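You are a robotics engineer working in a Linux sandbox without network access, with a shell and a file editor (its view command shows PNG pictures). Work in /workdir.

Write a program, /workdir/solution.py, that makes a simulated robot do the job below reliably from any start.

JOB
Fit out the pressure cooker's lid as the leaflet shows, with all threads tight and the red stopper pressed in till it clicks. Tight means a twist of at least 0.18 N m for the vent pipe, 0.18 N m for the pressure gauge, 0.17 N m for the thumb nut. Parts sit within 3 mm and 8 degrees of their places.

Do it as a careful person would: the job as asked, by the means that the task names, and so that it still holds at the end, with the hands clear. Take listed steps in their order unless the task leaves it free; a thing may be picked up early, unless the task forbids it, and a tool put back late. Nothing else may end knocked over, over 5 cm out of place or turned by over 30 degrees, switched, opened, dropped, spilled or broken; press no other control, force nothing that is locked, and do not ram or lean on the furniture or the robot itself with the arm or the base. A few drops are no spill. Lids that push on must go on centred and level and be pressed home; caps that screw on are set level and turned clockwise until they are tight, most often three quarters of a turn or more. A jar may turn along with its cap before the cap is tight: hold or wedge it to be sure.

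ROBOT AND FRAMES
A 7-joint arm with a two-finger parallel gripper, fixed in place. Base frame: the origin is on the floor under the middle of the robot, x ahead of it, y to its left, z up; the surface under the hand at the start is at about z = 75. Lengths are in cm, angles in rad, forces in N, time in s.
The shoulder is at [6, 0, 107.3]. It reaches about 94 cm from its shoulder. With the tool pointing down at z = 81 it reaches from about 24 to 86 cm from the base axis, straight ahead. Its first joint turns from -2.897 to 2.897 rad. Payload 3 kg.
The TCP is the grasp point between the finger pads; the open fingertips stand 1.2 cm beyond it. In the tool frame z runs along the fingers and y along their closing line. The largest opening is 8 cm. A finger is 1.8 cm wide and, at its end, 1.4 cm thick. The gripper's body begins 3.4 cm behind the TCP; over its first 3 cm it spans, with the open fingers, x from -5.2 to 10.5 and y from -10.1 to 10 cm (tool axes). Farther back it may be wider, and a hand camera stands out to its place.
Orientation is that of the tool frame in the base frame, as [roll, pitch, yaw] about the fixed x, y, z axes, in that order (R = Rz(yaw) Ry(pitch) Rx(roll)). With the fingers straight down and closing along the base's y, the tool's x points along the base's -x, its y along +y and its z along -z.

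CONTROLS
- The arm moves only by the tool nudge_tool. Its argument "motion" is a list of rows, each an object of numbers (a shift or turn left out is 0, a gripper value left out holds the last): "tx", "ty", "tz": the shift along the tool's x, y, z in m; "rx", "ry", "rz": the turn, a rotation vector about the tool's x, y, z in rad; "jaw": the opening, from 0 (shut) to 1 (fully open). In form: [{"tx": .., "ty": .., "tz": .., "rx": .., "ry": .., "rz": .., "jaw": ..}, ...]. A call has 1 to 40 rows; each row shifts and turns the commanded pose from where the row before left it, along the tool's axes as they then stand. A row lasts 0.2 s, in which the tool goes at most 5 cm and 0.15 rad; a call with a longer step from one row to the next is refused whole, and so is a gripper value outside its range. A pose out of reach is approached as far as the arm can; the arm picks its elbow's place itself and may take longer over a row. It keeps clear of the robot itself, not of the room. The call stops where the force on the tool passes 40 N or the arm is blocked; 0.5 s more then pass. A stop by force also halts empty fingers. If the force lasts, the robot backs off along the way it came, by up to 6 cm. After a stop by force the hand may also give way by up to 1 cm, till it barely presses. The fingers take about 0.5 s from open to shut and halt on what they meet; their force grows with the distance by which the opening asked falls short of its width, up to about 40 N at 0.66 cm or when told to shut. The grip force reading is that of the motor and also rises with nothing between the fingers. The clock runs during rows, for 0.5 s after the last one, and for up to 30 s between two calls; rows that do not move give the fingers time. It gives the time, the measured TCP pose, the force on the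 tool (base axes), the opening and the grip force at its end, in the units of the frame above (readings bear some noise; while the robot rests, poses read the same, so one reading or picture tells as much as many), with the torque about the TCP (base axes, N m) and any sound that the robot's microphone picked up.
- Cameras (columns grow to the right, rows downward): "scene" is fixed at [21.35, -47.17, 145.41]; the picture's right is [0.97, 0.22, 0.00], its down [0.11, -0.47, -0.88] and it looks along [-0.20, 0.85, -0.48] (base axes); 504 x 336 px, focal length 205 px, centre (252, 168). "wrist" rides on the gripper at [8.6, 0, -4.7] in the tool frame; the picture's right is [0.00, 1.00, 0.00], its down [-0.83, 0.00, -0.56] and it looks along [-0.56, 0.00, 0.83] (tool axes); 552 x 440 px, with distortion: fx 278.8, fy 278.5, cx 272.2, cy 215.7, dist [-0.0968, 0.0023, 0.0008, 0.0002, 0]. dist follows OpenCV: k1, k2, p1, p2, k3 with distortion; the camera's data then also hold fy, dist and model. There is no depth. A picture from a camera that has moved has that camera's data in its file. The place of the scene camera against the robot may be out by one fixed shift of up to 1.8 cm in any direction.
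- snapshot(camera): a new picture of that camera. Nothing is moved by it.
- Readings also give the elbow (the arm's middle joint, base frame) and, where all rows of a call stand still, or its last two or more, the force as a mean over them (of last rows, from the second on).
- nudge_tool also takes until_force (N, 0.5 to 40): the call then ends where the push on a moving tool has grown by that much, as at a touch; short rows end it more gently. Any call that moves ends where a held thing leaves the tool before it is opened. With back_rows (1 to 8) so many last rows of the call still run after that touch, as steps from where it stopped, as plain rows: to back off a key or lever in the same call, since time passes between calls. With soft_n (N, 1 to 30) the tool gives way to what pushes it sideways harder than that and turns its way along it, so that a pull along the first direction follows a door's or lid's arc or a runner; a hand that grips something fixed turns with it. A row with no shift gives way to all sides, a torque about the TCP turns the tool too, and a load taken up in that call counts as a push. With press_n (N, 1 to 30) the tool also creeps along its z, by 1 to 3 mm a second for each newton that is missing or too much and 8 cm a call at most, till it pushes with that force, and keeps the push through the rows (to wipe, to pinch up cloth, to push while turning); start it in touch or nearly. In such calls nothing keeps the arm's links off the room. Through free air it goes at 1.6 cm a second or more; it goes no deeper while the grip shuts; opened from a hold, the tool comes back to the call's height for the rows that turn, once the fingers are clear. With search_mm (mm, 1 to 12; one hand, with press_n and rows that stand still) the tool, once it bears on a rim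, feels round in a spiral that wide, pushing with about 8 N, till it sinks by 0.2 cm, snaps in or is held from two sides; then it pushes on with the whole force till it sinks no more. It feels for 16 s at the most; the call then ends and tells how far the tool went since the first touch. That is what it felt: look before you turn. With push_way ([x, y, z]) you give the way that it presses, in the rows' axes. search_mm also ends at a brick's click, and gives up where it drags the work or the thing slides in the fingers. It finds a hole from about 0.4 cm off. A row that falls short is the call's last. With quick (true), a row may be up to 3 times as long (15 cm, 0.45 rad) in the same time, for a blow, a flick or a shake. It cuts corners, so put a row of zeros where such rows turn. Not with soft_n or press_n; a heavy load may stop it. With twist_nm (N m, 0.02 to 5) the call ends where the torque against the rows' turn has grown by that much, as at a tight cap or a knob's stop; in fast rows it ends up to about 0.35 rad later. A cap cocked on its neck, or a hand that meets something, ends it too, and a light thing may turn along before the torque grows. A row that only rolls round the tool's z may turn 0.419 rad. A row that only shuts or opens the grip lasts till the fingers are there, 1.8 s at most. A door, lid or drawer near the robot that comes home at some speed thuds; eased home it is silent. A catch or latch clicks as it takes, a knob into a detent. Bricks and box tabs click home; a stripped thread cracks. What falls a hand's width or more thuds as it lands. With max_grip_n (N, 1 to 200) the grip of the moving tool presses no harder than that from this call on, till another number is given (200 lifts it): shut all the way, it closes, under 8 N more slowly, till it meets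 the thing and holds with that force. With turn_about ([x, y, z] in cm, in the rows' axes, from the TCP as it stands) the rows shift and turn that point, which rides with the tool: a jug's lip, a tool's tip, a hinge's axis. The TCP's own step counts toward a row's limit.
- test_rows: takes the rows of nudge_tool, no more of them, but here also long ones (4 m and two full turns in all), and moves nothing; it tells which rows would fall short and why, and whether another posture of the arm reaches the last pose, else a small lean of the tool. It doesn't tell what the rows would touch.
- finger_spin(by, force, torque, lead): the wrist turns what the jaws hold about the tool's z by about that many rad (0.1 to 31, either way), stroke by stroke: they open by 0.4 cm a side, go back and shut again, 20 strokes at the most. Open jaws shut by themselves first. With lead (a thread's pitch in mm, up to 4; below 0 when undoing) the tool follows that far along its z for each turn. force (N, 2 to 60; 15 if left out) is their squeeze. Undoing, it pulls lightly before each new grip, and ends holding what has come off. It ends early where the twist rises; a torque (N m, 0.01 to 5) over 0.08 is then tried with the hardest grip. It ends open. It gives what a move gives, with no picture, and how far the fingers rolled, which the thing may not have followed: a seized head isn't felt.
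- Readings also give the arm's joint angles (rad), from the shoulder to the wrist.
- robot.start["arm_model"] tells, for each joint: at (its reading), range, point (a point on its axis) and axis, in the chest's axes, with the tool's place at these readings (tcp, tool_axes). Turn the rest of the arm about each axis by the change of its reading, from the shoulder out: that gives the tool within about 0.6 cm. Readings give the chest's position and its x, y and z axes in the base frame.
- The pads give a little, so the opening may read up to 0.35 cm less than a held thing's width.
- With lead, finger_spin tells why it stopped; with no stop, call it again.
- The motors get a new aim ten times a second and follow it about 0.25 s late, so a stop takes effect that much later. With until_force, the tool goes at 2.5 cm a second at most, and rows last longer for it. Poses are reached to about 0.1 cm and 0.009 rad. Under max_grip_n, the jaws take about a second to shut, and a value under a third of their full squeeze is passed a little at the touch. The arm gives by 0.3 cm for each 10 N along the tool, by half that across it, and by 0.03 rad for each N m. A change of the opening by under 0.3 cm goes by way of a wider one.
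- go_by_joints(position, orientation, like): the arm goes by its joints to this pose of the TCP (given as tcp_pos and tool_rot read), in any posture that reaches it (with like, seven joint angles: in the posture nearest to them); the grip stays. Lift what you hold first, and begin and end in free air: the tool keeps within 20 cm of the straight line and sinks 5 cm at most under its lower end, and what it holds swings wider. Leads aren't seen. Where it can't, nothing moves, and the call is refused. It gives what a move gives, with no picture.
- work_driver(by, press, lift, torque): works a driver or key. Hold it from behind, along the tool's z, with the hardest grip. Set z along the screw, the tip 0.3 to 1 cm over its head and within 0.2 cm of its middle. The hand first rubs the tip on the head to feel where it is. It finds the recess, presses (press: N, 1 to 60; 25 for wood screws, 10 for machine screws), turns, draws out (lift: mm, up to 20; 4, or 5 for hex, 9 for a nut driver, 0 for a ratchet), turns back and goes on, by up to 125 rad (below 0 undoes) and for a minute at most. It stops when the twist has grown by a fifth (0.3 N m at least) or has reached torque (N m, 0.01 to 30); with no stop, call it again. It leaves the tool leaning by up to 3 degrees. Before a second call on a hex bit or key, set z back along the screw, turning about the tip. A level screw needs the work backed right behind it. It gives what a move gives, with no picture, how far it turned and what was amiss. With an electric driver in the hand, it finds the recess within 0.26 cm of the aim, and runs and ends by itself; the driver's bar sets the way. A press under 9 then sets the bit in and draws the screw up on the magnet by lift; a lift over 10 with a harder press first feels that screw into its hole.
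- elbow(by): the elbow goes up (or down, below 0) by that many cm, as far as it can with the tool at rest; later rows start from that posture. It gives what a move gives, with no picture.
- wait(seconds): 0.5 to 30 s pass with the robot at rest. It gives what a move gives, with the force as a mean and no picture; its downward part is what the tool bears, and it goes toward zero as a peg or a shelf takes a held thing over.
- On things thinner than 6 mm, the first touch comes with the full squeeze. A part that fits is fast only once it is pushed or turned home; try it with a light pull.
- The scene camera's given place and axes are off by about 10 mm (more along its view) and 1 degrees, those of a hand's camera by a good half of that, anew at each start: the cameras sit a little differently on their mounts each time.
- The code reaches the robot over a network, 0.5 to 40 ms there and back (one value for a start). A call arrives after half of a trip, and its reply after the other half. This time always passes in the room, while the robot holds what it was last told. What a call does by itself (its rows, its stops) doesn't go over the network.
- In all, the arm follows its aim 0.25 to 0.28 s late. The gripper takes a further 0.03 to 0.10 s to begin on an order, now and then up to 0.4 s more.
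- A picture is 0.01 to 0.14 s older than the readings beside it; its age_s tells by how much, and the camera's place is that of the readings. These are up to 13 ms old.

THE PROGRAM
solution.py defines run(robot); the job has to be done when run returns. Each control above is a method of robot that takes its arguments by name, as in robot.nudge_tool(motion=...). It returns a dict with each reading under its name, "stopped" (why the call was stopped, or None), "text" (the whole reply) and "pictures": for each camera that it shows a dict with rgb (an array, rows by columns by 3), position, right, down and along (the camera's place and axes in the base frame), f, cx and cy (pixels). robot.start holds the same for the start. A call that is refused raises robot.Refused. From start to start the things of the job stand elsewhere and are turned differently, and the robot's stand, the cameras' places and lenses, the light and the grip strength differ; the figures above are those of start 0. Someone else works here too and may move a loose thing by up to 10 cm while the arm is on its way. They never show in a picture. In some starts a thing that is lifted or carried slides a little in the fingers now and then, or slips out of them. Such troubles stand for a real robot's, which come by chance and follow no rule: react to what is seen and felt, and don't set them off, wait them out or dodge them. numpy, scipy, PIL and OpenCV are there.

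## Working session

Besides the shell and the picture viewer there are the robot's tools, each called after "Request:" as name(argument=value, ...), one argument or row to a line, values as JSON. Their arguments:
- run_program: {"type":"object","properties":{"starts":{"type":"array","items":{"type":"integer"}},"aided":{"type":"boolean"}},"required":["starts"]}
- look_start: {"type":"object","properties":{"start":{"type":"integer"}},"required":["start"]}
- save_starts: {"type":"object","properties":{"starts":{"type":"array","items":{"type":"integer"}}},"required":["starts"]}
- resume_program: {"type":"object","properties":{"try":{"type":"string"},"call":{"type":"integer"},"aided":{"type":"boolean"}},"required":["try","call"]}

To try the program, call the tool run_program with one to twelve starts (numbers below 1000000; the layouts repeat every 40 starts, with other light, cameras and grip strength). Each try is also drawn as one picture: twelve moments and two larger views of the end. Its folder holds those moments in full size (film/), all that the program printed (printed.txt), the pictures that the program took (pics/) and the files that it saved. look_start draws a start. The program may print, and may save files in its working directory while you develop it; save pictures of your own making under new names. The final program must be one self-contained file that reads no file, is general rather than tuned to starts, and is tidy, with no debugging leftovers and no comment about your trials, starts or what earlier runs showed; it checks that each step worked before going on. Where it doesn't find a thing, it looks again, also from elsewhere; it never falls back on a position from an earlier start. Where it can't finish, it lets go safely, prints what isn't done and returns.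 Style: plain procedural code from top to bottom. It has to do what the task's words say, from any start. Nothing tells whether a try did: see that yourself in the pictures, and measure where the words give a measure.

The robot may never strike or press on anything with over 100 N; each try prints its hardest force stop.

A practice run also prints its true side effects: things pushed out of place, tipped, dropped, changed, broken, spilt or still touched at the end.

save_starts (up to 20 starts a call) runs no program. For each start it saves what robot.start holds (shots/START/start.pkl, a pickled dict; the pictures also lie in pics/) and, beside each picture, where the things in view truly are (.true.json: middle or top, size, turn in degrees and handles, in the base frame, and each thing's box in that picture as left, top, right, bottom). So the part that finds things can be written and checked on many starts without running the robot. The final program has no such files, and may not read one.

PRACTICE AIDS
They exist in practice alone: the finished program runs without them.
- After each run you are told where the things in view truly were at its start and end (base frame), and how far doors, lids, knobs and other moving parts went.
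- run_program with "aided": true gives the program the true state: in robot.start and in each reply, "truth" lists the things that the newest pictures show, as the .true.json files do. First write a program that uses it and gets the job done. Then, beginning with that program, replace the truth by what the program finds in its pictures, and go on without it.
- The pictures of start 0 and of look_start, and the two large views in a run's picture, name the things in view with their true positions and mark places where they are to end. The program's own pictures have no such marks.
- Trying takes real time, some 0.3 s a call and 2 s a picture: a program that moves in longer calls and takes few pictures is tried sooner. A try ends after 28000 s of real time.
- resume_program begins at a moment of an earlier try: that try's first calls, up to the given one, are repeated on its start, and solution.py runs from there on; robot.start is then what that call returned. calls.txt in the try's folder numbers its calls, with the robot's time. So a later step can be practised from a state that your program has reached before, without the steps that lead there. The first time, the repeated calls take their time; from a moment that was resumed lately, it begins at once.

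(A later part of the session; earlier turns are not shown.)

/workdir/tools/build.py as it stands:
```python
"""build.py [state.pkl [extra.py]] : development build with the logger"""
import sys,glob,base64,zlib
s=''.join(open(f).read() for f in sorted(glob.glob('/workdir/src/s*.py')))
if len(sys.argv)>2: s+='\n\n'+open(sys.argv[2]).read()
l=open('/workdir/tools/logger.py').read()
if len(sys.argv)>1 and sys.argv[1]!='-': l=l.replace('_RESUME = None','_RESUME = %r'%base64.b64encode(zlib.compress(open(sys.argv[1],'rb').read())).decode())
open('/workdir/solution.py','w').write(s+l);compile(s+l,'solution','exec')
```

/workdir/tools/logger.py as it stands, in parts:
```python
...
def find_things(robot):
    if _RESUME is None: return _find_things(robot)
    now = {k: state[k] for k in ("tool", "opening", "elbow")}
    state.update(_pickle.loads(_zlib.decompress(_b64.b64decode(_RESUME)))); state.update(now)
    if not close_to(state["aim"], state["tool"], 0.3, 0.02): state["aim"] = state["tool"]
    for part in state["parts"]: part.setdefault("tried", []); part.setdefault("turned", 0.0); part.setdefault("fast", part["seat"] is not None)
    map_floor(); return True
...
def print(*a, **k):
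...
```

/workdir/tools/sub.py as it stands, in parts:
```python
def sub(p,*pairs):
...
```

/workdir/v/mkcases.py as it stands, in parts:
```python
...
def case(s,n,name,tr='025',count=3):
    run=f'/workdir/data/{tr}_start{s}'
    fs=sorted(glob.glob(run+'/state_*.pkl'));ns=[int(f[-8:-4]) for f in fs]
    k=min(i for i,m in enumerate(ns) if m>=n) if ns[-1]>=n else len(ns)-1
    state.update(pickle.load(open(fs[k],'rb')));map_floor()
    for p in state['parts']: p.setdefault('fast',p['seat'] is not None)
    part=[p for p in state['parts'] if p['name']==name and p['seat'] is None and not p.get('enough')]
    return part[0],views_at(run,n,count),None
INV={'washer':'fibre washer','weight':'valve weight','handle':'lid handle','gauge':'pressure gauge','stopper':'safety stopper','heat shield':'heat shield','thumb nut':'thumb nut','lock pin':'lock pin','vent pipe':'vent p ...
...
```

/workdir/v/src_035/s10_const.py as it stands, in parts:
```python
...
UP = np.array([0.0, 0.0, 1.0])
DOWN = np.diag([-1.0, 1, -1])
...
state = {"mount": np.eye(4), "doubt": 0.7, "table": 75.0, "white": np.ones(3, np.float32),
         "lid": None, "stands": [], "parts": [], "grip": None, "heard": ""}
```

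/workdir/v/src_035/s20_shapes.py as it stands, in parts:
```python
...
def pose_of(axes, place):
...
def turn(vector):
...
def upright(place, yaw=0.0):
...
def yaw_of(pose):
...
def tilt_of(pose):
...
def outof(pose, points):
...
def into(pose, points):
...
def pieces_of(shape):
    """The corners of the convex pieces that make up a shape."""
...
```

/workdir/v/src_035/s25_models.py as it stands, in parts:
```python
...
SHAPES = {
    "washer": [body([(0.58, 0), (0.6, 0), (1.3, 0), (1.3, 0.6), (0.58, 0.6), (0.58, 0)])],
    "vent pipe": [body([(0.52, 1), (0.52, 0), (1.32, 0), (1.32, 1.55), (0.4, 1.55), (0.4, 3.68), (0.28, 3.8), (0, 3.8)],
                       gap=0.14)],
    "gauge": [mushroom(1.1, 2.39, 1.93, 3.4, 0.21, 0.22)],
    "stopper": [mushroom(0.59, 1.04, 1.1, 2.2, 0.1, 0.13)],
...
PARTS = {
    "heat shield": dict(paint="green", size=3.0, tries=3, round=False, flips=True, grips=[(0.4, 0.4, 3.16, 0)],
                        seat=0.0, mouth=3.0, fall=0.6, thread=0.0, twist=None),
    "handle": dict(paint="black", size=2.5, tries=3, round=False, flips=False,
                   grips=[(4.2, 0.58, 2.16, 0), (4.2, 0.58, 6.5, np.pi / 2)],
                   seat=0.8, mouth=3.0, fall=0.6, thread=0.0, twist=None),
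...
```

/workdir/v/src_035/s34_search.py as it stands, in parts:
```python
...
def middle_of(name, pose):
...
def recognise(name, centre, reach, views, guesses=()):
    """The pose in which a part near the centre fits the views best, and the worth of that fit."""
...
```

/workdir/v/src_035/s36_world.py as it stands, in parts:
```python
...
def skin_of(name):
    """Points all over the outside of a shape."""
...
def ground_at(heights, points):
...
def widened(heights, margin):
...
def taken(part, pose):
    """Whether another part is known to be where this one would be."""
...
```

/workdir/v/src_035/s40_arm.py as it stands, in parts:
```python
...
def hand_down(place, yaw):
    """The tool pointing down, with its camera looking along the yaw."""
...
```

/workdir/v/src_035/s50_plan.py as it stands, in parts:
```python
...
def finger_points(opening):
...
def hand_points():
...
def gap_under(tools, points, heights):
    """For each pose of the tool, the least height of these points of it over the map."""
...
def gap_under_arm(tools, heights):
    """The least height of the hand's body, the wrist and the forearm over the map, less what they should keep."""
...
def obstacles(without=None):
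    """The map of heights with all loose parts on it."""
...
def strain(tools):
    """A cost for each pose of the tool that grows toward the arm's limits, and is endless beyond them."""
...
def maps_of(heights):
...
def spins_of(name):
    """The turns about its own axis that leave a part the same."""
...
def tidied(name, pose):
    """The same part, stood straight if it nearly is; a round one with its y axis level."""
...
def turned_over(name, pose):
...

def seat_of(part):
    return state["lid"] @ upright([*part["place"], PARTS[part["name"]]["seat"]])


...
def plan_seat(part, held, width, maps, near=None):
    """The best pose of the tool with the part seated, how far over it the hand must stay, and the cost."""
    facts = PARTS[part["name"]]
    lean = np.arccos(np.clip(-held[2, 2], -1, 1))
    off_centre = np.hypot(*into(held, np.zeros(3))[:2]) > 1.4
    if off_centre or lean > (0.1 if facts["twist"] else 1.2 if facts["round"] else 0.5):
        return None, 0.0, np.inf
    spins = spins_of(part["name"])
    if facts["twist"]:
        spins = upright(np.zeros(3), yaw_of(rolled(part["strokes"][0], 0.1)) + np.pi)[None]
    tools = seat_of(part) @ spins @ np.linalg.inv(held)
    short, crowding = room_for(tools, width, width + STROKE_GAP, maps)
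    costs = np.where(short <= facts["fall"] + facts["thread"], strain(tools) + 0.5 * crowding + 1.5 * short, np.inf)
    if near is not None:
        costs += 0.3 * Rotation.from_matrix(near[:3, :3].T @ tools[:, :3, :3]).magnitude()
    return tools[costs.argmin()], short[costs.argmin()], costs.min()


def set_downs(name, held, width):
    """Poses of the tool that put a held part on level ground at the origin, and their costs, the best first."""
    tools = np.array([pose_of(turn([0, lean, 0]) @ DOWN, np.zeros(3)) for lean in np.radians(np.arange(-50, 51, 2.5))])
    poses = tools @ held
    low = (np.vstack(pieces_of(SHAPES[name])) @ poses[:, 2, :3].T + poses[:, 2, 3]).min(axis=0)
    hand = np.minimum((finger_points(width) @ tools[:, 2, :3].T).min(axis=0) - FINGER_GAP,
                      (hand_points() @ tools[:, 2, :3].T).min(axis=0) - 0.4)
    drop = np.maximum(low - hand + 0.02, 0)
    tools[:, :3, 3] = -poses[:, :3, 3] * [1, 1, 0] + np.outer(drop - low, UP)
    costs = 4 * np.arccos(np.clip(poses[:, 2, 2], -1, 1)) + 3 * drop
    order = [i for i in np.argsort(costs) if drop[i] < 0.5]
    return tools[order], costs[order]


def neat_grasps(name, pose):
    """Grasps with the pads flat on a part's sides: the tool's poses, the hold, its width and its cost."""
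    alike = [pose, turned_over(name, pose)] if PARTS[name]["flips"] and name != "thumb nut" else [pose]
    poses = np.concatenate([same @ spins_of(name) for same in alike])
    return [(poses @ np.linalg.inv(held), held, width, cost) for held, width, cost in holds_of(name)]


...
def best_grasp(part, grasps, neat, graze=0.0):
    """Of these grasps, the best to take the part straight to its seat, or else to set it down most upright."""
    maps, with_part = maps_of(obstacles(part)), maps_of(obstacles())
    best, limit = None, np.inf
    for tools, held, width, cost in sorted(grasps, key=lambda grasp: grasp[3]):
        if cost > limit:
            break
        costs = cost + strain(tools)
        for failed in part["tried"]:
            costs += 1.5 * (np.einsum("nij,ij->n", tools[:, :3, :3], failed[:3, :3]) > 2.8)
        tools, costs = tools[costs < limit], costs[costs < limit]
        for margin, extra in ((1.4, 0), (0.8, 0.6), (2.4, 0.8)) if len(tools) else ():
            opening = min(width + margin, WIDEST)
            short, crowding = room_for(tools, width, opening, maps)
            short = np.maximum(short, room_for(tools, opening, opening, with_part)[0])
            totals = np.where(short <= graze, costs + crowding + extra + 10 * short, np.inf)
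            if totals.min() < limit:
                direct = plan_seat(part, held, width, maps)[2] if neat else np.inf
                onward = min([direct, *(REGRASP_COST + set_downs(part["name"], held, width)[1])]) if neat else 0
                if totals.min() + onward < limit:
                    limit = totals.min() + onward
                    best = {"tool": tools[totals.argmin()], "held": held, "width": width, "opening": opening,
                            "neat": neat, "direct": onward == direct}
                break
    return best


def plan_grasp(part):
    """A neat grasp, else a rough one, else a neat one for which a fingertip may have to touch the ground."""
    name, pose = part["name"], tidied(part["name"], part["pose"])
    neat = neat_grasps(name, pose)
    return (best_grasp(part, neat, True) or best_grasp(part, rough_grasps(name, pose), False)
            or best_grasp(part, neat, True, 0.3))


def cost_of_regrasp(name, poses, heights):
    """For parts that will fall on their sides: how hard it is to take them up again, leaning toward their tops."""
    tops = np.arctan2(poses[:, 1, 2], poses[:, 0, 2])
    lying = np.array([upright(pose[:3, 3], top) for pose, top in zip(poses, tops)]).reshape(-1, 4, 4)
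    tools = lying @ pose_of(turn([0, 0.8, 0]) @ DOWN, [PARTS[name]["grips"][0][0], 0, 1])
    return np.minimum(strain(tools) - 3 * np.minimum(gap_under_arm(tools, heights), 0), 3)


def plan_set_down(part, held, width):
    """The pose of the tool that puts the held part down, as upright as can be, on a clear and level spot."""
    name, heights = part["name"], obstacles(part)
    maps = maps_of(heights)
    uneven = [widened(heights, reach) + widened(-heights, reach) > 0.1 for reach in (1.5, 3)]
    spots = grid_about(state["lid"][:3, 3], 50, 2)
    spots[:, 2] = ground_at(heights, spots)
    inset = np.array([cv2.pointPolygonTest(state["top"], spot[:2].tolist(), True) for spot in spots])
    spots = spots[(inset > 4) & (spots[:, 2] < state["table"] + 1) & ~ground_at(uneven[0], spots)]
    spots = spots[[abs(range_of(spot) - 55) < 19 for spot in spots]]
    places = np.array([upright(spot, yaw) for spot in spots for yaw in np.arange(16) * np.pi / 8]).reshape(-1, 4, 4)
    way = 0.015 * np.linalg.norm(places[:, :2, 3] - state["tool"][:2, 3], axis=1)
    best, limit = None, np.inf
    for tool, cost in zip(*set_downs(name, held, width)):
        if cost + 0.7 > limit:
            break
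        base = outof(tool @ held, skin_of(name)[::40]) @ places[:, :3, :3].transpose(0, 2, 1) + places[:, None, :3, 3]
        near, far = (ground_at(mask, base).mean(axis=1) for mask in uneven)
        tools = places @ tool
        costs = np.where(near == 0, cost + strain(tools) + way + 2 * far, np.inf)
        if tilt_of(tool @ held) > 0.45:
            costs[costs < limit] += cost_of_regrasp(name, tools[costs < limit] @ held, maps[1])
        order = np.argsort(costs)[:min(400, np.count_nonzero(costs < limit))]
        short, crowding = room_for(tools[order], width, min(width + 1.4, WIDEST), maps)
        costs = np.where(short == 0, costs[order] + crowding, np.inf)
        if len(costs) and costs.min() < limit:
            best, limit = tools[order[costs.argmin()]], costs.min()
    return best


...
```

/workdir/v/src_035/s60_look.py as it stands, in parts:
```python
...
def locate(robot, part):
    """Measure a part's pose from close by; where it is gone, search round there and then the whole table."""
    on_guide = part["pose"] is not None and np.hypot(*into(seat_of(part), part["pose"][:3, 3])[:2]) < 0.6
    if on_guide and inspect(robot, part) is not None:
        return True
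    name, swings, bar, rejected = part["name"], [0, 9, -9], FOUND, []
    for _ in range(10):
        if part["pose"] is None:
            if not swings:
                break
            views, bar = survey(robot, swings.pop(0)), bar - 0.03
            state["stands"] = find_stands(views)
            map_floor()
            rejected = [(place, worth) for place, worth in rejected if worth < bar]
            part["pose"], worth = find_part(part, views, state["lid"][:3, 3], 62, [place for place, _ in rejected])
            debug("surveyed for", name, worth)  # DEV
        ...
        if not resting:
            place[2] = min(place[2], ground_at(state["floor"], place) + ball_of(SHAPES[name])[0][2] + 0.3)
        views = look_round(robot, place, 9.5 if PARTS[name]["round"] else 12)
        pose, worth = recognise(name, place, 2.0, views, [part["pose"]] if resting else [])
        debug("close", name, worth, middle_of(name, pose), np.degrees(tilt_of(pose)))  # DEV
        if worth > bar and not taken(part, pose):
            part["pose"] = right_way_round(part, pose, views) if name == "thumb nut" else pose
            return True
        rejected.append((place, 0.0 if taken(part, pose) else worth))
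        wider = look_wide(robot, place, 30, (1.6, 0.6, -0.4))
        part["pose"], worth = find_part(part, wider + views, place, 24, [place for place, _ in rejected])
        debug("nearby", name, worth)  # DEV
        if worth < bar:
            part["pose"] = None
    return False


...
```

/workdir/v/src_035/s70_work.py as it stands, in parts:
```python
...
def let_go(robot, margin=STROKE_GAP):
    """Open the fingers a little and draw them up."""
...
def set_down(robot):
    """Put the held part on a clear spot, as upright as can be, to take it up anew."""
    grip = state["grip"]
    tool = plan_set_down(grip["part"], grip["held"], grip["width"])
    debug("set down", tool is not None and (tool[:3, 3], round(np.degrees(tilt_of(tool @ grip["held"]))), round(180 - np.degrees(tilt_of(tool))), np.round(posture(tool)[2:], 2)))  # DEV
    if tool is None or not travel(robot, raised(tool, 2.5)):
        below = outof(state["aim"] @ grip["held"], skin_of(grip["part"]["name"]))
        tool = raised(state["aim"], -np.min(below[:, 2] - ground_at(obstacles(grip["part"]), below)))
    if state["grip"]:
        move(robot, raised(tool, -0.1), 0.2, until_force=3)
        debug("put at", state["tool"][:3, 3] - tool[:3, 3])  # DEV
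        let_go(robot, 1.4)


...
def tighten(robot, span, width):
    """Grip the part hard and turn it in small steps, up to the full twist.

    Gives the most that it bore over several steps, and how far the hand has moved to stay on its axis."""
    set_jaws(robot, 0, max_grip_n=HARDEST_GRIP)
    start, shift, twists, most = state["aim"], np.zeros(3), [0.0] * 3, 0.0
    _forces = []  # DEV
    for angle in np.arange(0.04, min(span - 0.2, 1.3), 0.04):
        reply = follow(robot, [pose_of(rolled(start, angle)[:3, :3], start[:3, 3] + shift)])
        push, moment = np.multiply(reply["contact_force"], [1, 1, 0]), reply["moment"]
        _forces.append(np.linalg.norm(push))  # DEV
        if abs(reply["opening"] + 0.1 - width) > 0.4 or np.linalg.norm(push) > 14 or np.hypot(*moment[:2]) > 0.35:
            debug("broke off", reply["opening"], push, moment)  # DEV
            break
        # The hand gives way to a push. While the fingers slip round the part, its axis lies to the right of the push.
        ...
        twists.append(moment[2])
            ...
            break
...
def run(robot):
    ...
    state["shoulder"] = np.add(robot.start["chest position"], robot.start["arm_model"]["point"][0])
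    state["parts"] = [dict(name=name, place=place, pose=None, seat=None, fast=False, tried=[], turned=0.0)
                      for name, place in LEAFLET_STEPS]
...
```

```bash
cd /workdir; cat > v/edit36.py <<'EOF'
exec(open('tools/sub.py').read())
sub('s50_plan.py',
('''np.hypot(*into(held, np.zeros(3))[:2]) > 1.4''','''np.hypot(*into(held, np.zeros(3))[:2]) > 2.2'''),
('''    tools = np.array([pose_of(turn([0, lean, 0]) @ DOWN, np.zeros(3)) for lean in np.radians(np.arange(-50, 51, 2.5))])
    poses = tools @ held
''','''    slants = np.radians([*((0, lean, 0) for lean in np.arange(-50, 51, 2.5)), (-24, 0, 0), (24, 0, 0)])
    tools = np.array([pose_of(turn(slant) @ DOWN, np.zeros(3)) for slant in slants])
    poses = tools @ held
'''),
('''    alike = [pose, turned_over(name, pose)] if PARTS[name]["flips"] and name != "thumb nut" else [pose]
''','''    alike = [pose, turned_over(name, pose)] if reversible(name) else [pose]
'''),
('''def seat_of(part):''','''def reversible(name):
    """Whether a part may be fitted either way up."""
    return PARTS[name]["flips"] and name != "thumb nut"


def seat_of(part):'''),
('''    neat = neat_grasps(name, pose)
''','''    if reversible(name) and pose[2, 2] < 0:
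        pose = turned_over(name, pose)
    neat = neat_grasps(name, pose)
'''),
('''def cost_of_regrasp(name, poses, heights):
    """For parts that will fall on their sides: how hard it is to take them up again, leaning toward their tops."""
    tops = np.arctan2(poses[:, 1, 2], poses[:, 0, 2])
    lying = np.array([upright(pose[:3, 3], top) for pose, top in zip(poses, tops)]).reshape(-1, 4, 4)
    tools = lying @ pose_of(turn([0, 0.8, 0]) @ DOWN, [PARTS[name]["grips"][0][0], 0, 1])
''','''def cost_of_regrasp(name, pose, places, heights):
    """How hard it is to take up a part again that is let go in this pose at each of the places."""
    height = PARTS[name]["grips"][0][0]
    if tilt_of(pose) < 0.45:
        return 3 * (gap_under_arm(places @ pose @ pose_of(DOWN, (height + 0.8) * UP), widened(heights, 0.6)) < 0)
    # It will fall on its side, so the hand will have to lean toward its top.
    lying = upright(pose[:3, 3], np.arctan2(pose[1, 2], pose[0, 2]))
    tools = places @ lying @ pose_of(turn([0, 0.8, 0]) @ DOWN, [height, 0, 1])
'''),
('''    best, limit = None, np.inf
    for tool, cost in zip(*set_downs(name, held, width)):''','''    way += sum(np.linalg.norm(places[:, :2, 3] - earlier[:2], axis=1) < 5 for earlier in part["rests"])
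    best, limit = None, np.inf
    for tool, cost in zip(*set_downs(name, held, width)):'''),
('''        if tilt_of(tool @ held) > 0.45:
            costs[costs < limit] += cost_of_regrasp(name, tools[costs < limit] @ held, maps[1])
''','''        costs[costs < limit] += cost_of_regrasp(name, tool @ held, places[costs < limit], maps[1])
'''))
sub('s70_work.py',
('''        let_go(robot, 1.4)
''','''        grip["part"]["rests"].append((tool @ grip["held"])[:3, 3])
        let_go(robot, 1.4)
'''),
('''        if abs(reply["opening"] + 0.1 - width) > 0.4 or np.linalg.norm(push) > 14 or np.hypot(*moment[:2]) > 0.35:
''','''        wedged = np.linalg.norm(push) > 14 or np.hypot(*moment[:2]) > 0.16 * width
        if wedged or abs(reply["opening"] + 0.1 - width) > 0.4:
'''),
('''fast=False, tried=[], turned=0.0)''','''fast=False, tried=[], rests=[], turned=0.0)'''))
sub('s60_look.py',
('''    for _ in range(10):
        if part["pose"] is None:''','''    for attempt in range(11):
        if part["pose"] is None:'''),
('''        rejected.append((place, 0.0 if taken(part, pose) else worth))
''','''        if attempt:
            rejected.append((place, 0.0 if taken(part, pose) else worth))
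'''))
EOF
python v/edit36.py; sed -i 's/part.setdefault("tried", \[\]);/part.setdefault("tried", []); part.setdefault("rests", []);/' tools/logger.py; sed -i "s/for p in state\['parts'\]: p.setdefault('fast',p\['seat'\] is not None)$/for p in state['parts']: p.setdefault('fast',p['seat'] is not None);p.setdefault('rests',[])/" v/mkcases.py; grep -n rests tools/logger.py v/mkcases.py | cut -c1-150; cat src/s36_world.py
```

```text
tools/logger.py:33:    for part in state["parts"]: part.setdefault("tried", []); part.setdefault("rests", []); part.setdefault("turned", 0.0); part.se
v/mkcases.py:17:    for p in state['parts']: p.setdefault('fast',p['seat'] is not None);p.setdefault('rests',[])


# ---------------------------------------------------------------- what stands on the table

@functools.cache
def skin_of(name):
    """Points all over the outside of a shape."""
    points = []
    for part in SHAPES[name]:
        if part["outer"] is None:
            continue
        rim = part["profile"][1:] if part["profile"][0, 0] > part["profile"][1, 0] else part["profile"]
        reach = part["half"] + rim[:, 0].max()
        xs, ys = (np.linspace(-side, side, int(2 * side / SKIN_GAP) + 2) for side in reach)
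        flat = np.stack(np.meshgrid(xs, ys), axis=-1).reshape(-1, 2)
        radii = np.hypot(*np.maximum(np.abs(flat) - part["half"], 0).T)
        for (inner, low), (outer, high) in zip(rim[:-1], rim[1:]):
            if abs(outer - inner) > 0.01:
                share = (radii - inner) / (outer - inner)
                keep = (share >= 0) & (share <= 1)
                points.append(np.column_stack([flat[keep] + part["at"], low + share[keep] * (high - low)]))
            if abs(high - low) > 0.01:
                count = int(max(inner, outer) * 7 / SKIN_GAP) + 4
                points += [ring_of(part, inner + t * (outer - inner), low + t * (high - low), count)
                           for t in np.linspace(0, 1, int(abs(high - low) / SKIN_GAP) + 2)]
    return np.vstack(points)


def cells_of(points):
    cells = np.rint((points[..., :2] - state["shoulder"][:2]) / MAP_CELL).astype(int) + MAP_HALF
    return np.clip(cells[..., 1], 0, 2 * MAP_HALF), np.clip(cells[..., 0], 0, 2 * MAP_HALF)


def ground_at(heights, points):
    return heights[cells_of(points)]


def heights_of(things, under=None):
    """A map of the height of the table with these things on it."""
    heights = np.full((2 * MAP_HALF + 1,) * 2, state["table"], np.float32)
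    for thing in things:
        skin = outof(thing["pose"], skin_of(thing["name"]))
        np.maximum.at(heights, cells_of(skin), skin[:, 2].astype(np.float32))
    return heights if under is None else np.maximum(heights, under)


def widened(heights, margin):
    size = 2 * round(margin / MAP_CELL) + 1
    return cv2.dilate(heights, cv2.getStructuringElement(cv2.MORPH_ELLIPSE, (size, size)))


def map_floor():
    """Map all that parts can rest on: the table, the boards, and the lid with what is fitted to it."""
    for part in state["parts"]:
        if part["seat"] is not None:
            part["pose"] = state["lid"] @ part["seat"]
    fitted = [part for part in state["parts"] if part["seat"] is not None]
    state["floor"] = heights_of([{"name": "lid", "pose": state["lid"]}] + state["stands"] + fitted)


def others(part):
    return [other for other in state["parts"] if other is not part and other["pose"] is not None]


def spot_slab(layer, grid, half, yaws):
    """The pose of the rectangle that best covers a patch of the layer, and how well it does."""
    cell = grid[0, 1, 0] - grid[0, 0, 0]
    local, found = level_grid(np.zeros(3), max(half) + 8, cell), []
    for yaw in yaws:
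        within = np.all(np.abs(local @ turn([0, 0, yaw]))[..., :2] < half, axis=-1).astype(np.float32)
        contrast = within - cv2.GaussianBlur(within, (0, 0), 2.5 / cell)
        _, score, _, (column, row) = cv2.minMaxLoc(cv2.filter2D(layer, -1, contrast / np.sum(contrast * within)))
        found.append((upright(grid[row, column], yaw), score))
    return max(found, key=lambda item: item[1])


def spot_leaflet(views):
    """The pose of the leaflet behind the lid, from its foot and then its sides, and how well those show."""
    lid, steps = state["lid"][:3, 3] - LID_HEIGHT * UP, np.linspace(0, 1, 16)[:, None]
    left, right, slant = np.array(LEAFLET_EDGES, float)
    foot, sides = left + steps * (right - left), np.vstack([left + steps * slant, right + steps * slant])
    spots = np.array([(x, y, 0) for x in np.arange(-30, 31, 5) for y in np.arange(16, 44, 0.3)])
    views, lines = best_views(views, lid + 24 * heading(bearing_of(lid)), 6) or views, []
    for yaw in bearing_of(lid) - np.pi / 2 + np.arange(-0.8, 0.8, 0.025):
        axes = turn([0, 0, yaw])
        scores = sweep(foot @ axes.T, axes[:, 0], lid + spots @ axes.T, views)
        lines.append((upright(lid + axes @ spots[scores.argmax()], yaw), scores.max()))
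    found = []
    for pose, along_foot in sorted(lines, key=lambda item: -item[1])[:12]:
        shifts = np.outer(np.arange(-15, 15, 0.2), pose[:3, 0])
        scores = sweep(outof(pose, sides), pose[:3, :3] @ unit(slant), shifts, views)
        found.append((pose_of(pose[:3, :3], pose[:3, 3] + shifts[scores.argmax()]), (along_foot + scores.max()) / 2))
    return max(found, key=lambda item: item[1])


def find_stands(views):
    """The two boards and the leaflet, as far as the views show them."""
    level = [1, 1, 1e-3, 1e-3, 1e-3, 0.1]
    grid = level_grid([*state["lid"][:2, 3], state["table"] + 0.4], 64, 0.4)
    laid = [laid_out(view, grid) for view in views]
    wood = sum(paint_of(image, "wood", 0.4) * free for image, free in laid) / (sum(free for _, free in laid) + 0.3)
    boards, stands = [], []
    for _ in range(2):
        pose, score = spot_slab(wood, grid, (10, 15.5), np.arange(0, np.pi, 0.05))
        pose[2, 3] = state["table"]
        wood[np.all(np.abs(into(pose, grid))[..., :2] < (12, 18), axis=-1)] = 0
        if score > 0.4:
            fits = [fit(BOARD, pose @ upright(np.zeros(3), flip), views, level, (8, 6, 4, 3, 2)) for flip in (0, np.pi)]
            boards.append(max(fits, key=lambda item: item[1])[0])
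    boards.sort(key=lambda pose: -fit(VALVE_PEGS, pose, views, [0.01] * 6, (2,))[1])
    stands += [{"name": name, "pose": pose} for name, pose in zip(("valve board", "handle board"), boards)]
    pose, score = spot_leaflet(views)
    debug("leaflet", score, pose[:2, 3], np.degrees(yaw_of(pose)))  # DEV
    return stands + [{"name": "leaflet", "pose": pose}] if score > 0.25 else stands


def best_views(views, place, count):
    """The views that show a place largest."""
    shown = [view for view in views if in_picture(view, project(view, place + CROSS)).min() > 0.9]
    return sorted(shown, key=lambda view: np.linalg.norm(camera_of(view)[:3, 3] - place)
                  / unit(camera_of(view)[:3, 3] - place)[2])[:count]


def taken(part, pose):
    """Whether another part is known to be where this one would be."""
    points = middle_of(part["name"], pose) + 0.3 * CROSS
    return any(inside(SHAPES[other["name"]], into(other["pose"], points), 0.1).any()
               for other in others(part) if other["place"] != part["place"] or other["seat"] is None)


def find_part(part, views, centre, reach, mistakes=()):
    """The likeliest pose of a part within reach of the centre, and its worth."""
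    name, facts = part["name"], PARTS[part["name"]]
    centre = np.array([*centre[:2], state["table"] + 1.6])
    places, _ = spots_of(facts["paint"], facts["size"], views, centre, reach, np.arange(-1, 5.5, 0.7))
    ground = ground_at(state["floor"], places)
    free = (np.abs(places[:, 2] - ground - 1.5) < 3.5) & (ground < state["table"] + 8)
    free &= np.abs(np.hypot(*(places - state["shoulder"])[:, :2].T) - 58) < 36
    for other in others(part):
        free &= ~inside(SHAPES[other["name"]], into(other["pose"], places), 0.7)
    for mistake in mistakes:
        free &= np.hypot(*(places - mistake)[:, :2].T) > 2
    places[:, 2] = ground + min(0.6 * ball_of(SHAPES[name])[1], 1.6)
    best = None, 0.0
    for place in places[free][:facts["tries"]]:
        shown = best_views(views, place, 4)
        if len(shown) > 1:
            pose, worth = recognise(name, place, 2.2 if facts["round"] else 4, shown)
            if worth > best[1] and not taken(part, pose):
                best = pose, worth
        if best[1] > SURE:
            break
    return best


def fittings(without=None):
    """All that stands on the lid's top, as one shape."""
    return LID_FITTINGS + [piece for part in others(without) if part["seat"] is not None
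                           for piece in moved(SHAPES[part["name"]], part["seat"][:3, 3])]


def follow_lid(views, blockers=()):
    """Bring the lid's pose up to date after a small shift; tells whether the views show it there."""
    shape, lid, shifts = fittings(), state["lid"], grid_about(np.zeros(3), 1.2, 0.1)
    scores = 0
    for view in views:
        points, ways, shown = edges_of(shape, into(lid, camera_of(view)[:3, 3]))
        scores = scores + sweep(outof(lid, points[shown][::2]), ways[shown][::2] @ lid[:3, :3].T, shifts, [view])
    starts = lid, pose_of(lid[:3, :3], lid[:3, 3] + shifts[scores.argmax()])
    spread = [0.5, 0.5, 1e-3, 1e-4, 1e-4, 0.05]
    lid, support = max((fit(LID_DISH + shape, start, views, spread, (6, 4, 3, 2, 2), blockers) for start in starts),
                       key=lambda item: item[1])
    debug("lid", support, into(state["lid"], lid[:3, 3]), np.degrees(yaw_of(lid) - yaw_of(state["lid"])))  # DEV
    if support > LID_SEEN:
        state["lid"] = lid
        map_floor()
    return support > LID_SEEN
```

```bash
cd /workdir; export OMP_NUM_THREADS=1 OPENBLAS_NUM_THREADS=1; grep -h "grasp (True, True, array(\[ *-\?1\.[45]" data/035_*/notes.txt -H | cut -c1-140; cat > v/t_e.py <<'EOF'
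exec(open('/workdir/v/mkcases.py').read())
import time
for s,n,name in [(301,493,'heat shield'),(301,512,'heat shield'),(290,718,'heat shield'),(290,658,'heat shield'),(290,620,'heat shield')][int(sys.argv[1])::2]:
    part,vs,_=case(s,n,name,'035');part['tried']=[];part['rests']=[]
    t=[t for v in vs for t in v['truth'] if t['name']==INV[name]][0]
    part['pose'],w=recognise(name,np.array(t['centre']),2.0,vs)
    print('==',s,n,middle_of(name,part['pose']),round(np.degrees(tilt_of(part['pose']))),round(w,2))
    for it in range(5):
        t0=time.time();g=plan_grasp(part)
        if g is None: print('None');break
        print(s,'grasp',g['neat'],into(g['held'],np.zeros(3)),'w',g['width'],'lean in part',round(180-np.degrees(tilt_of(g['held']))),'tool',round(180-np.degrees(tilt_of(g['tool']))),g['direct'],'%.0fs'%(time.time()-t0))
        if g['direct']: break
        state['tool']=g['tool'];t0=time.time();tool=plan_set_down(part,g['held'],g['width'])
        p=tool@g['held'];tilt=np.degrees(tilt_of(p));print('   down',tool[:3,3],'tilt',round(tilt),'tool',round(180-np.degrees(tilt_of(tool))),'%.0fs'%(time.time()-t0))
        part['rests'].append(p[:3,3].copy())
        q=upright(p[:3,3],yaw_of(p));sk=outof(q,skin_of(name));q[2,3]-=np.min(sk[:,2]-ground_at(state['floor'],sk));part['pose']=q
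EOF
(python v/t_e.py 0 > v/e0.txt 2>&1 &  python v/t_e.py 1 > v/e1.txt 2>&1; wait); cat v/e0.txt v/e1.txt
```

```text
data/035_start282/notes.txt:[387] grasp (True, True, array([-1.49,  0.  ,  0.8 ]), 8, 7, 4.56, array([ 0.27, 13.11]))
data/035_start290/notes.txt:[602] grasp (True, True, array([-1.49,  0.  ,  0.7 ]), 8, 8, 4.56, array([-1.82,  6.37]))
data/035_start309/notes.txt:[664] grasp (True, True, array([1.49, 0.  , 0.7 ]), 8, 8, 4.56, array([-0.46,  8.86]))
== 301 493 [73.72  6.51 77.19] 0 0.73
301 grasp True [1.5 0.  1.3] w 3.16 lean in part 0 tool 0 True 3s
== 290 718 [52.91 -7.39 80.37] 90 0.77
290 grasp False [-0.    0.55  0.4 ] w 1.0 lean in part 90 tool 0 False 2s
   down [ 60.13 -28.55  82.43] tilt 89 tool 50 1s
290 grasp True [1.5 0.  1.3] w 3.16 lean in part 0 tool 0 True 2s
== 290 620 [51.94 -5.03 79.18] 1 0.74
290 grasp True [-1.5  0.   1.4] w 3.16 lean in part 0 tool 0 True 2s
== 301 512 [77.65 11.29 76.2 ] 1 0.72
301 grasp True [3.  0.  1.3] w 3.16 lean in part 0 tool 0 False 9s
   down [75.5  13.43 77.48] tilt 5 tool 5 1s
301 grasp True [3.  0.  1.3] w 3.16 lean in part 0 tool 0 False 9s
   down [30.84 58.01 77.07] tilt 0 tool 0 1s
301 grasp True [0.  0.  1.3] w 3.16 lean in part 0 tool 0 True 0s
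== 290 658 [53.62 -4.35 79.66] 163 0.71
290 grasp False [ 2.88 -0.39  1.1 ] w 5.7 lean in part 17 tool 0 False 14s
   down [ 60.5  -30.79  77.54] tilt 17 tool 2 0s
290 grasp True [0.  0.  1.3] w 3.16 lean in part 0 tool 0 True 0s
```

```bash
cd /workdir; export OMP_NUM_THREADS=1 OPENBLAS_NUM_THREADS=1; cat > v/t_f.py <<'EOF'
exec(open('/workdir/v/mkcases.py').read())
name='heat shield'
part,vs,_=case(290,718,name,'035');part['tried']=[];part['rests']=[]
t=[t for v in vs for t in v['truth'] if t['name']==INV[name]][0]
part['pose'],w=recognise(name,np.array(t['centre']),2.0,vs)
g=plan_grasp(part);held,width=g['held'],g['width']
for a in (15,18,21,24):
  slants=np.radians([(-a,0,0),(a,0,0)])
  tools = np.array([pose_of(turn(slant) @ DOWN, np.zeros(3)) for slant in slants]);poses=tools@held
  low = (np.vstack(pieces_of(SHAPES[name])) @ poses[:, 2, :3].T + poses[:, 2, 3]).min(axis=0)
  print(a,low,(finger_points(width) @ tools[:, 2, :3].T).min(axis=0),(hand_points() @ tools[:, 2, :3].T).min(axis=0),np.degrees(np.arccos(poses[:,2,2])))
T,C=set_downs(name,held,width);print(C[:6])
part,vs,_=case(301,512,name,'035');part['tried']=[];part['rests']=[]
t=[t for v in vs for t in v['truth'] if t['name']==INV[name]][0]
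part['pose'],w=recognise(name,np.array(t['centre']),2.0,vs)
pose=tidied(name,part['pose']);print(np.degrees(yaw_of(pose)))
maps=maps_of(obstacles(part))
for along in (0,1.5,-1.5,3,-3):
  tools=pose@spins_of(name)@pose_of(DOWN,[along,0,1.3])
  print(along,strain(tools),gap_under_arm(tools,maps[1]),gap_under_arm(tools,widened(maps[1],.6)),gap_under(tools,finger_points(4.56),maps[0]))
EOF
python v/t_f.py
```

```text
15 [-2.17 -2.15] [-1.65 -1.65] [0.64 0.64] [ 74.84 104.84]
18 [-2.17 -2.14] [-1.73 -1.73] [0.08 0.08] [ 71.84 107.84]
21 [-2.15 -2.13] [-1.8 -1.8] [-0.48 -0.48] [ 68.84 110.84]
24 [-2.13 -2.11] [-1.87 -1.87] [-1.04 -1.04] [ 65.84 113.84]
[4.6  6.24 6.24 6.24 6.25 6.25]
135.0065743708345
0 [0.24 0.36] [-0.52 -0.52] [-0.52 -0.52] [0.12 0.12]
1.5 [0.23 0.35] [-0.52 -0.52] [-0.52 -0.52] [0.12 0.12]
-1.5 [0.25 0.36] [-0.52 -0.52] [-0.52 -0.52] [0.12 0.12]
3 [0.23 0.34] [ 1.08 -0.52] [-0.51 -0.52] [0.12 0.12]
-3 [0.25 0.37] [-0.52  1.08] [-0.52 -0.51] [0.12 0.12]
```

```bash
cd /workdir; export OMP_NUM_THREADS=1 OPENBLAS_NUM_THREADS=1; grep -n -A3 "^def yaw_of\|^def tilt_of\|^def upright" src/s20_shapes.py; cat > v/edit37.py <<'EOF'
exec(open('tools/sub.py').read())
sub('s50_plan.py',
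('''(-24, 0, 0), (24, 0, 0)''','''(-19, 0, 0), (19, 0, 0)'''),
('''        return 3 * (gap_under_arm(places @ pose @ pose_of(DOWN, (height + 0.8) * UP), widened(heights, 0.6)) < 0)
''','''        tools = places @ hand_down([*pose[:2, 3], height + 0.8], yaw_of(pose))
        return 3 * (gap_under_arm(tools, widened(heights, 0.6)) < 0)
'''))
EOF
python v/edit37.py; (python v/t_e.py 0 > v/e0.txt 2>&1 &  python v/t_e.py 1 > v/e1.txt 2>&1; wait); cat v/e0.txt v/e1.txt
```

```text
31:def upright(place, yaw=0.0):
32-    return pose_of(turn([0, 0, yaw]), place)
33-
34-
--
39:def yaw_of(pose):
40-    return np.arctan2(pose[1, 0], pose[0, 0])
41-
42-
43:def tilt_of(pose):
44-    return np.arccos(np.clip(pose[2, 2], -1, 1))
45-
46-
== 301 493 [73.72  6.51 77.19] 0 0.73
301 grasp True [1.5 0.  1.3] w 3.16 lean in part 0 tool 0 True 3s
== 290 718 [52.91 -7.39 80.37] 90 0.77
290 grasp False [-0.    0.55  0.4 ] w 1.0 lean in part 90 tool 0 False 2s
   down [51.81 37.69 77.92] tilt 71 tool 19 1s
290 grasp True [0.  0.  1.3] w 3.16 lean in part 0 tool 0 True 0s
== 290 620 [51.94 -5.03 79.18] 1 0.74
290 grasp True [-1.5  0.   1.4] w 3.16 lean in part 0 tool 0 True 2s
== 301 512 [77.65 11.29 76.2 ] 1 0.72
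301 grasp True [3.  0.  1.3] w 3.16 lean in part 0 tool 0 False 9s
   down [30.84 58.01 77.07] tilt 0 tool 0 1s
301 grasp True [0.  0.  1.3] w 3.16 lean in part 0 tool 0 True 0s
== 290 658 [53.62 -4.35 79.66] 163 0.71
290 grasp False [ 2.88 -0.39  1.1 ] w 5.7 lean in part 17 tool 0 False 13s
   down [ 60.5  -30.79  77.54] tilt 17 tool 2 0s
290 grasp True [0.  0.  1.3] w 3.16 lean in part 0 tool 0 True 0s
```

```bash
cd /workdir; export OMP_NUM_THREADS=1 OPENBLAS_NUM_THREADS=1; (python v/t_d.py 0 > v/e0.txt 2>&1 &  python v/t_d.py 1 > v/e1.txt 2>&1; wait); cat v/e0.txt v/e1.txt; (python v/t_grasp.py 0 > v/e0.txt 2>&1 &  python v/t_grasp.py 1 > v/e1.txt 2>&1; wait); cat v/e0.txt v/e1.txt
```

```text
26 grasp lean in part 90 tool 3 False 3s
   down [22.72 56.49 80.39] tilt 40 1s
26 grasp lean in part 38 tool 55 False 3s
   down [24.9  59.36 80.06] tilt 0 0s
26 grasp lean in part 0 tool 0 True 0s
19 grasp lean in part 75 tool 18 False 2s
   down [18.88 60.39 80.11] tilt 35 1s
19 grasp lean in part 38 tool 55 False 3s
   down [18.99 59.29 80.17] tilt 0 1s
19 grasp lean in part 0 tool 0 True 0s
21 grasp lean in part 52 tool 40 False 2s
   down [77.96 11.69 80.77] tilt 15 1s
21 grasp lean in part 0 tool 0 True 0s
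10 grasp lean in part 90 tool 3 False 3s
   down [50.84 38.67 80.44] tilt 40 1s
10 grasp lean in part 38 tool 55 False 3s
   down [55.96 39.41 80.09] tilt 0 1s
10 grasp lean in part 0 tool 0 True 0s
29 grasp lean in part 60 tool 32 False 3s
   down [27.46 56.14 81.12] tilt 15 0s
29 grasp lean in part 0 tool 0 True 0s
0 668 heat shield worth 0.77 err 0.12 tilt 28 28 afloat 0.00 (True, False, array([-4.5,  0. ,  1.4]), 28, 4.5600000000000005, array([0.])) 2 9
6 578 heat shield worth 0.76 err 0.04 tilt 0 0 afloat 0.03 (True, True, array([0.13, 0.  , 1.39]), 8, 4.5600000000000005, array([0.])) 2 1
11 1020 heat shield worth 0.69 err 0.06 tilt 1 180 afloat 0.01 (True, False, array([3. , 0. , 1.4]), 0, 4.5600000000000005, array([0.])) 2 11
21 618 heat shield worth 0.75 err 0.12 tilt 0 0 afloat 0.04 (True, False, array([3. , 0. , 1.3]), 0, 4.5600000000000005, array([0.])) 2 11
29 536 heat shield worth 0.75 err 0.03 tilt 1 0 afloat 0.18 (True, False, array([-3. ,  0. ,  1.3]), 0, 4.5600000000000005, array([0.])) 2 9
2 641 heat shield worth 0.78 err 0.10 tilt 27 28 afloat 0.00 (True, False, array([-6. ,  0. ,  1.4]), 27, 4.5600000000000005, array([0.])) 2 7
10 632 heat shield worth 0.71 err 0.10 tilt 23 24 afloat 0.00 (True, True, array([0. , 0. , 1.3]), 23, 4.5600000000000005, array([0.])) 10 1
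19 555 heat shield worth 0.76 err 0.09 tilt 27 28 afloat 0.00 (False, False, array([-5.98,  0.34,  1.35]), 0, np.float64(4.8), array([0.])) 2 26
26 747 heat shield worth 0.69 err 0.10 tilt 0 180 afloat 0.02 (True, False, array([3. , 0. , 1.3]), 0, 4.5600000000000005, array([0.])) 2 10
31 524 heat shield worth 0.70 err 0.07 tilt 1 180 afloat 0.03 (True, False, array([3.13, 0.  , 1.39]), 8, 4.5600000000000005, array([0.])) 2 9
26 177 washer worth 0.76 err 0.11 tilt 29 28 afloat 0.07 (True, True, array([0. , 0. , 1.3]), 29, 4.0, array([0.1])) 1 61
```

```bash
cd /workdir; python tools/build.py; grep -c "" solution.py; grep -n "truth" solution.py | head
```

```text
2065
2026:        self.f = open("log.jsonl", "w"); self.truth = robot.start.get("truth")
2027:        self.f.write(_json.dumps(dict(n=0, call="start", text=robot.start["text"], truth=self.truth, arm=robot.start.get("arm_model"))) + "\n")
2031:            if "truth" in r: self.truth = r["truth"]
2036:                truth=r.get("truth") if name == "snapshot" else None, mount=state["mount"].tolist() if name == "snapshot" else None), default=lambda o: np.asarray(o).tolist()) + "\n"); self.f.flush()
```

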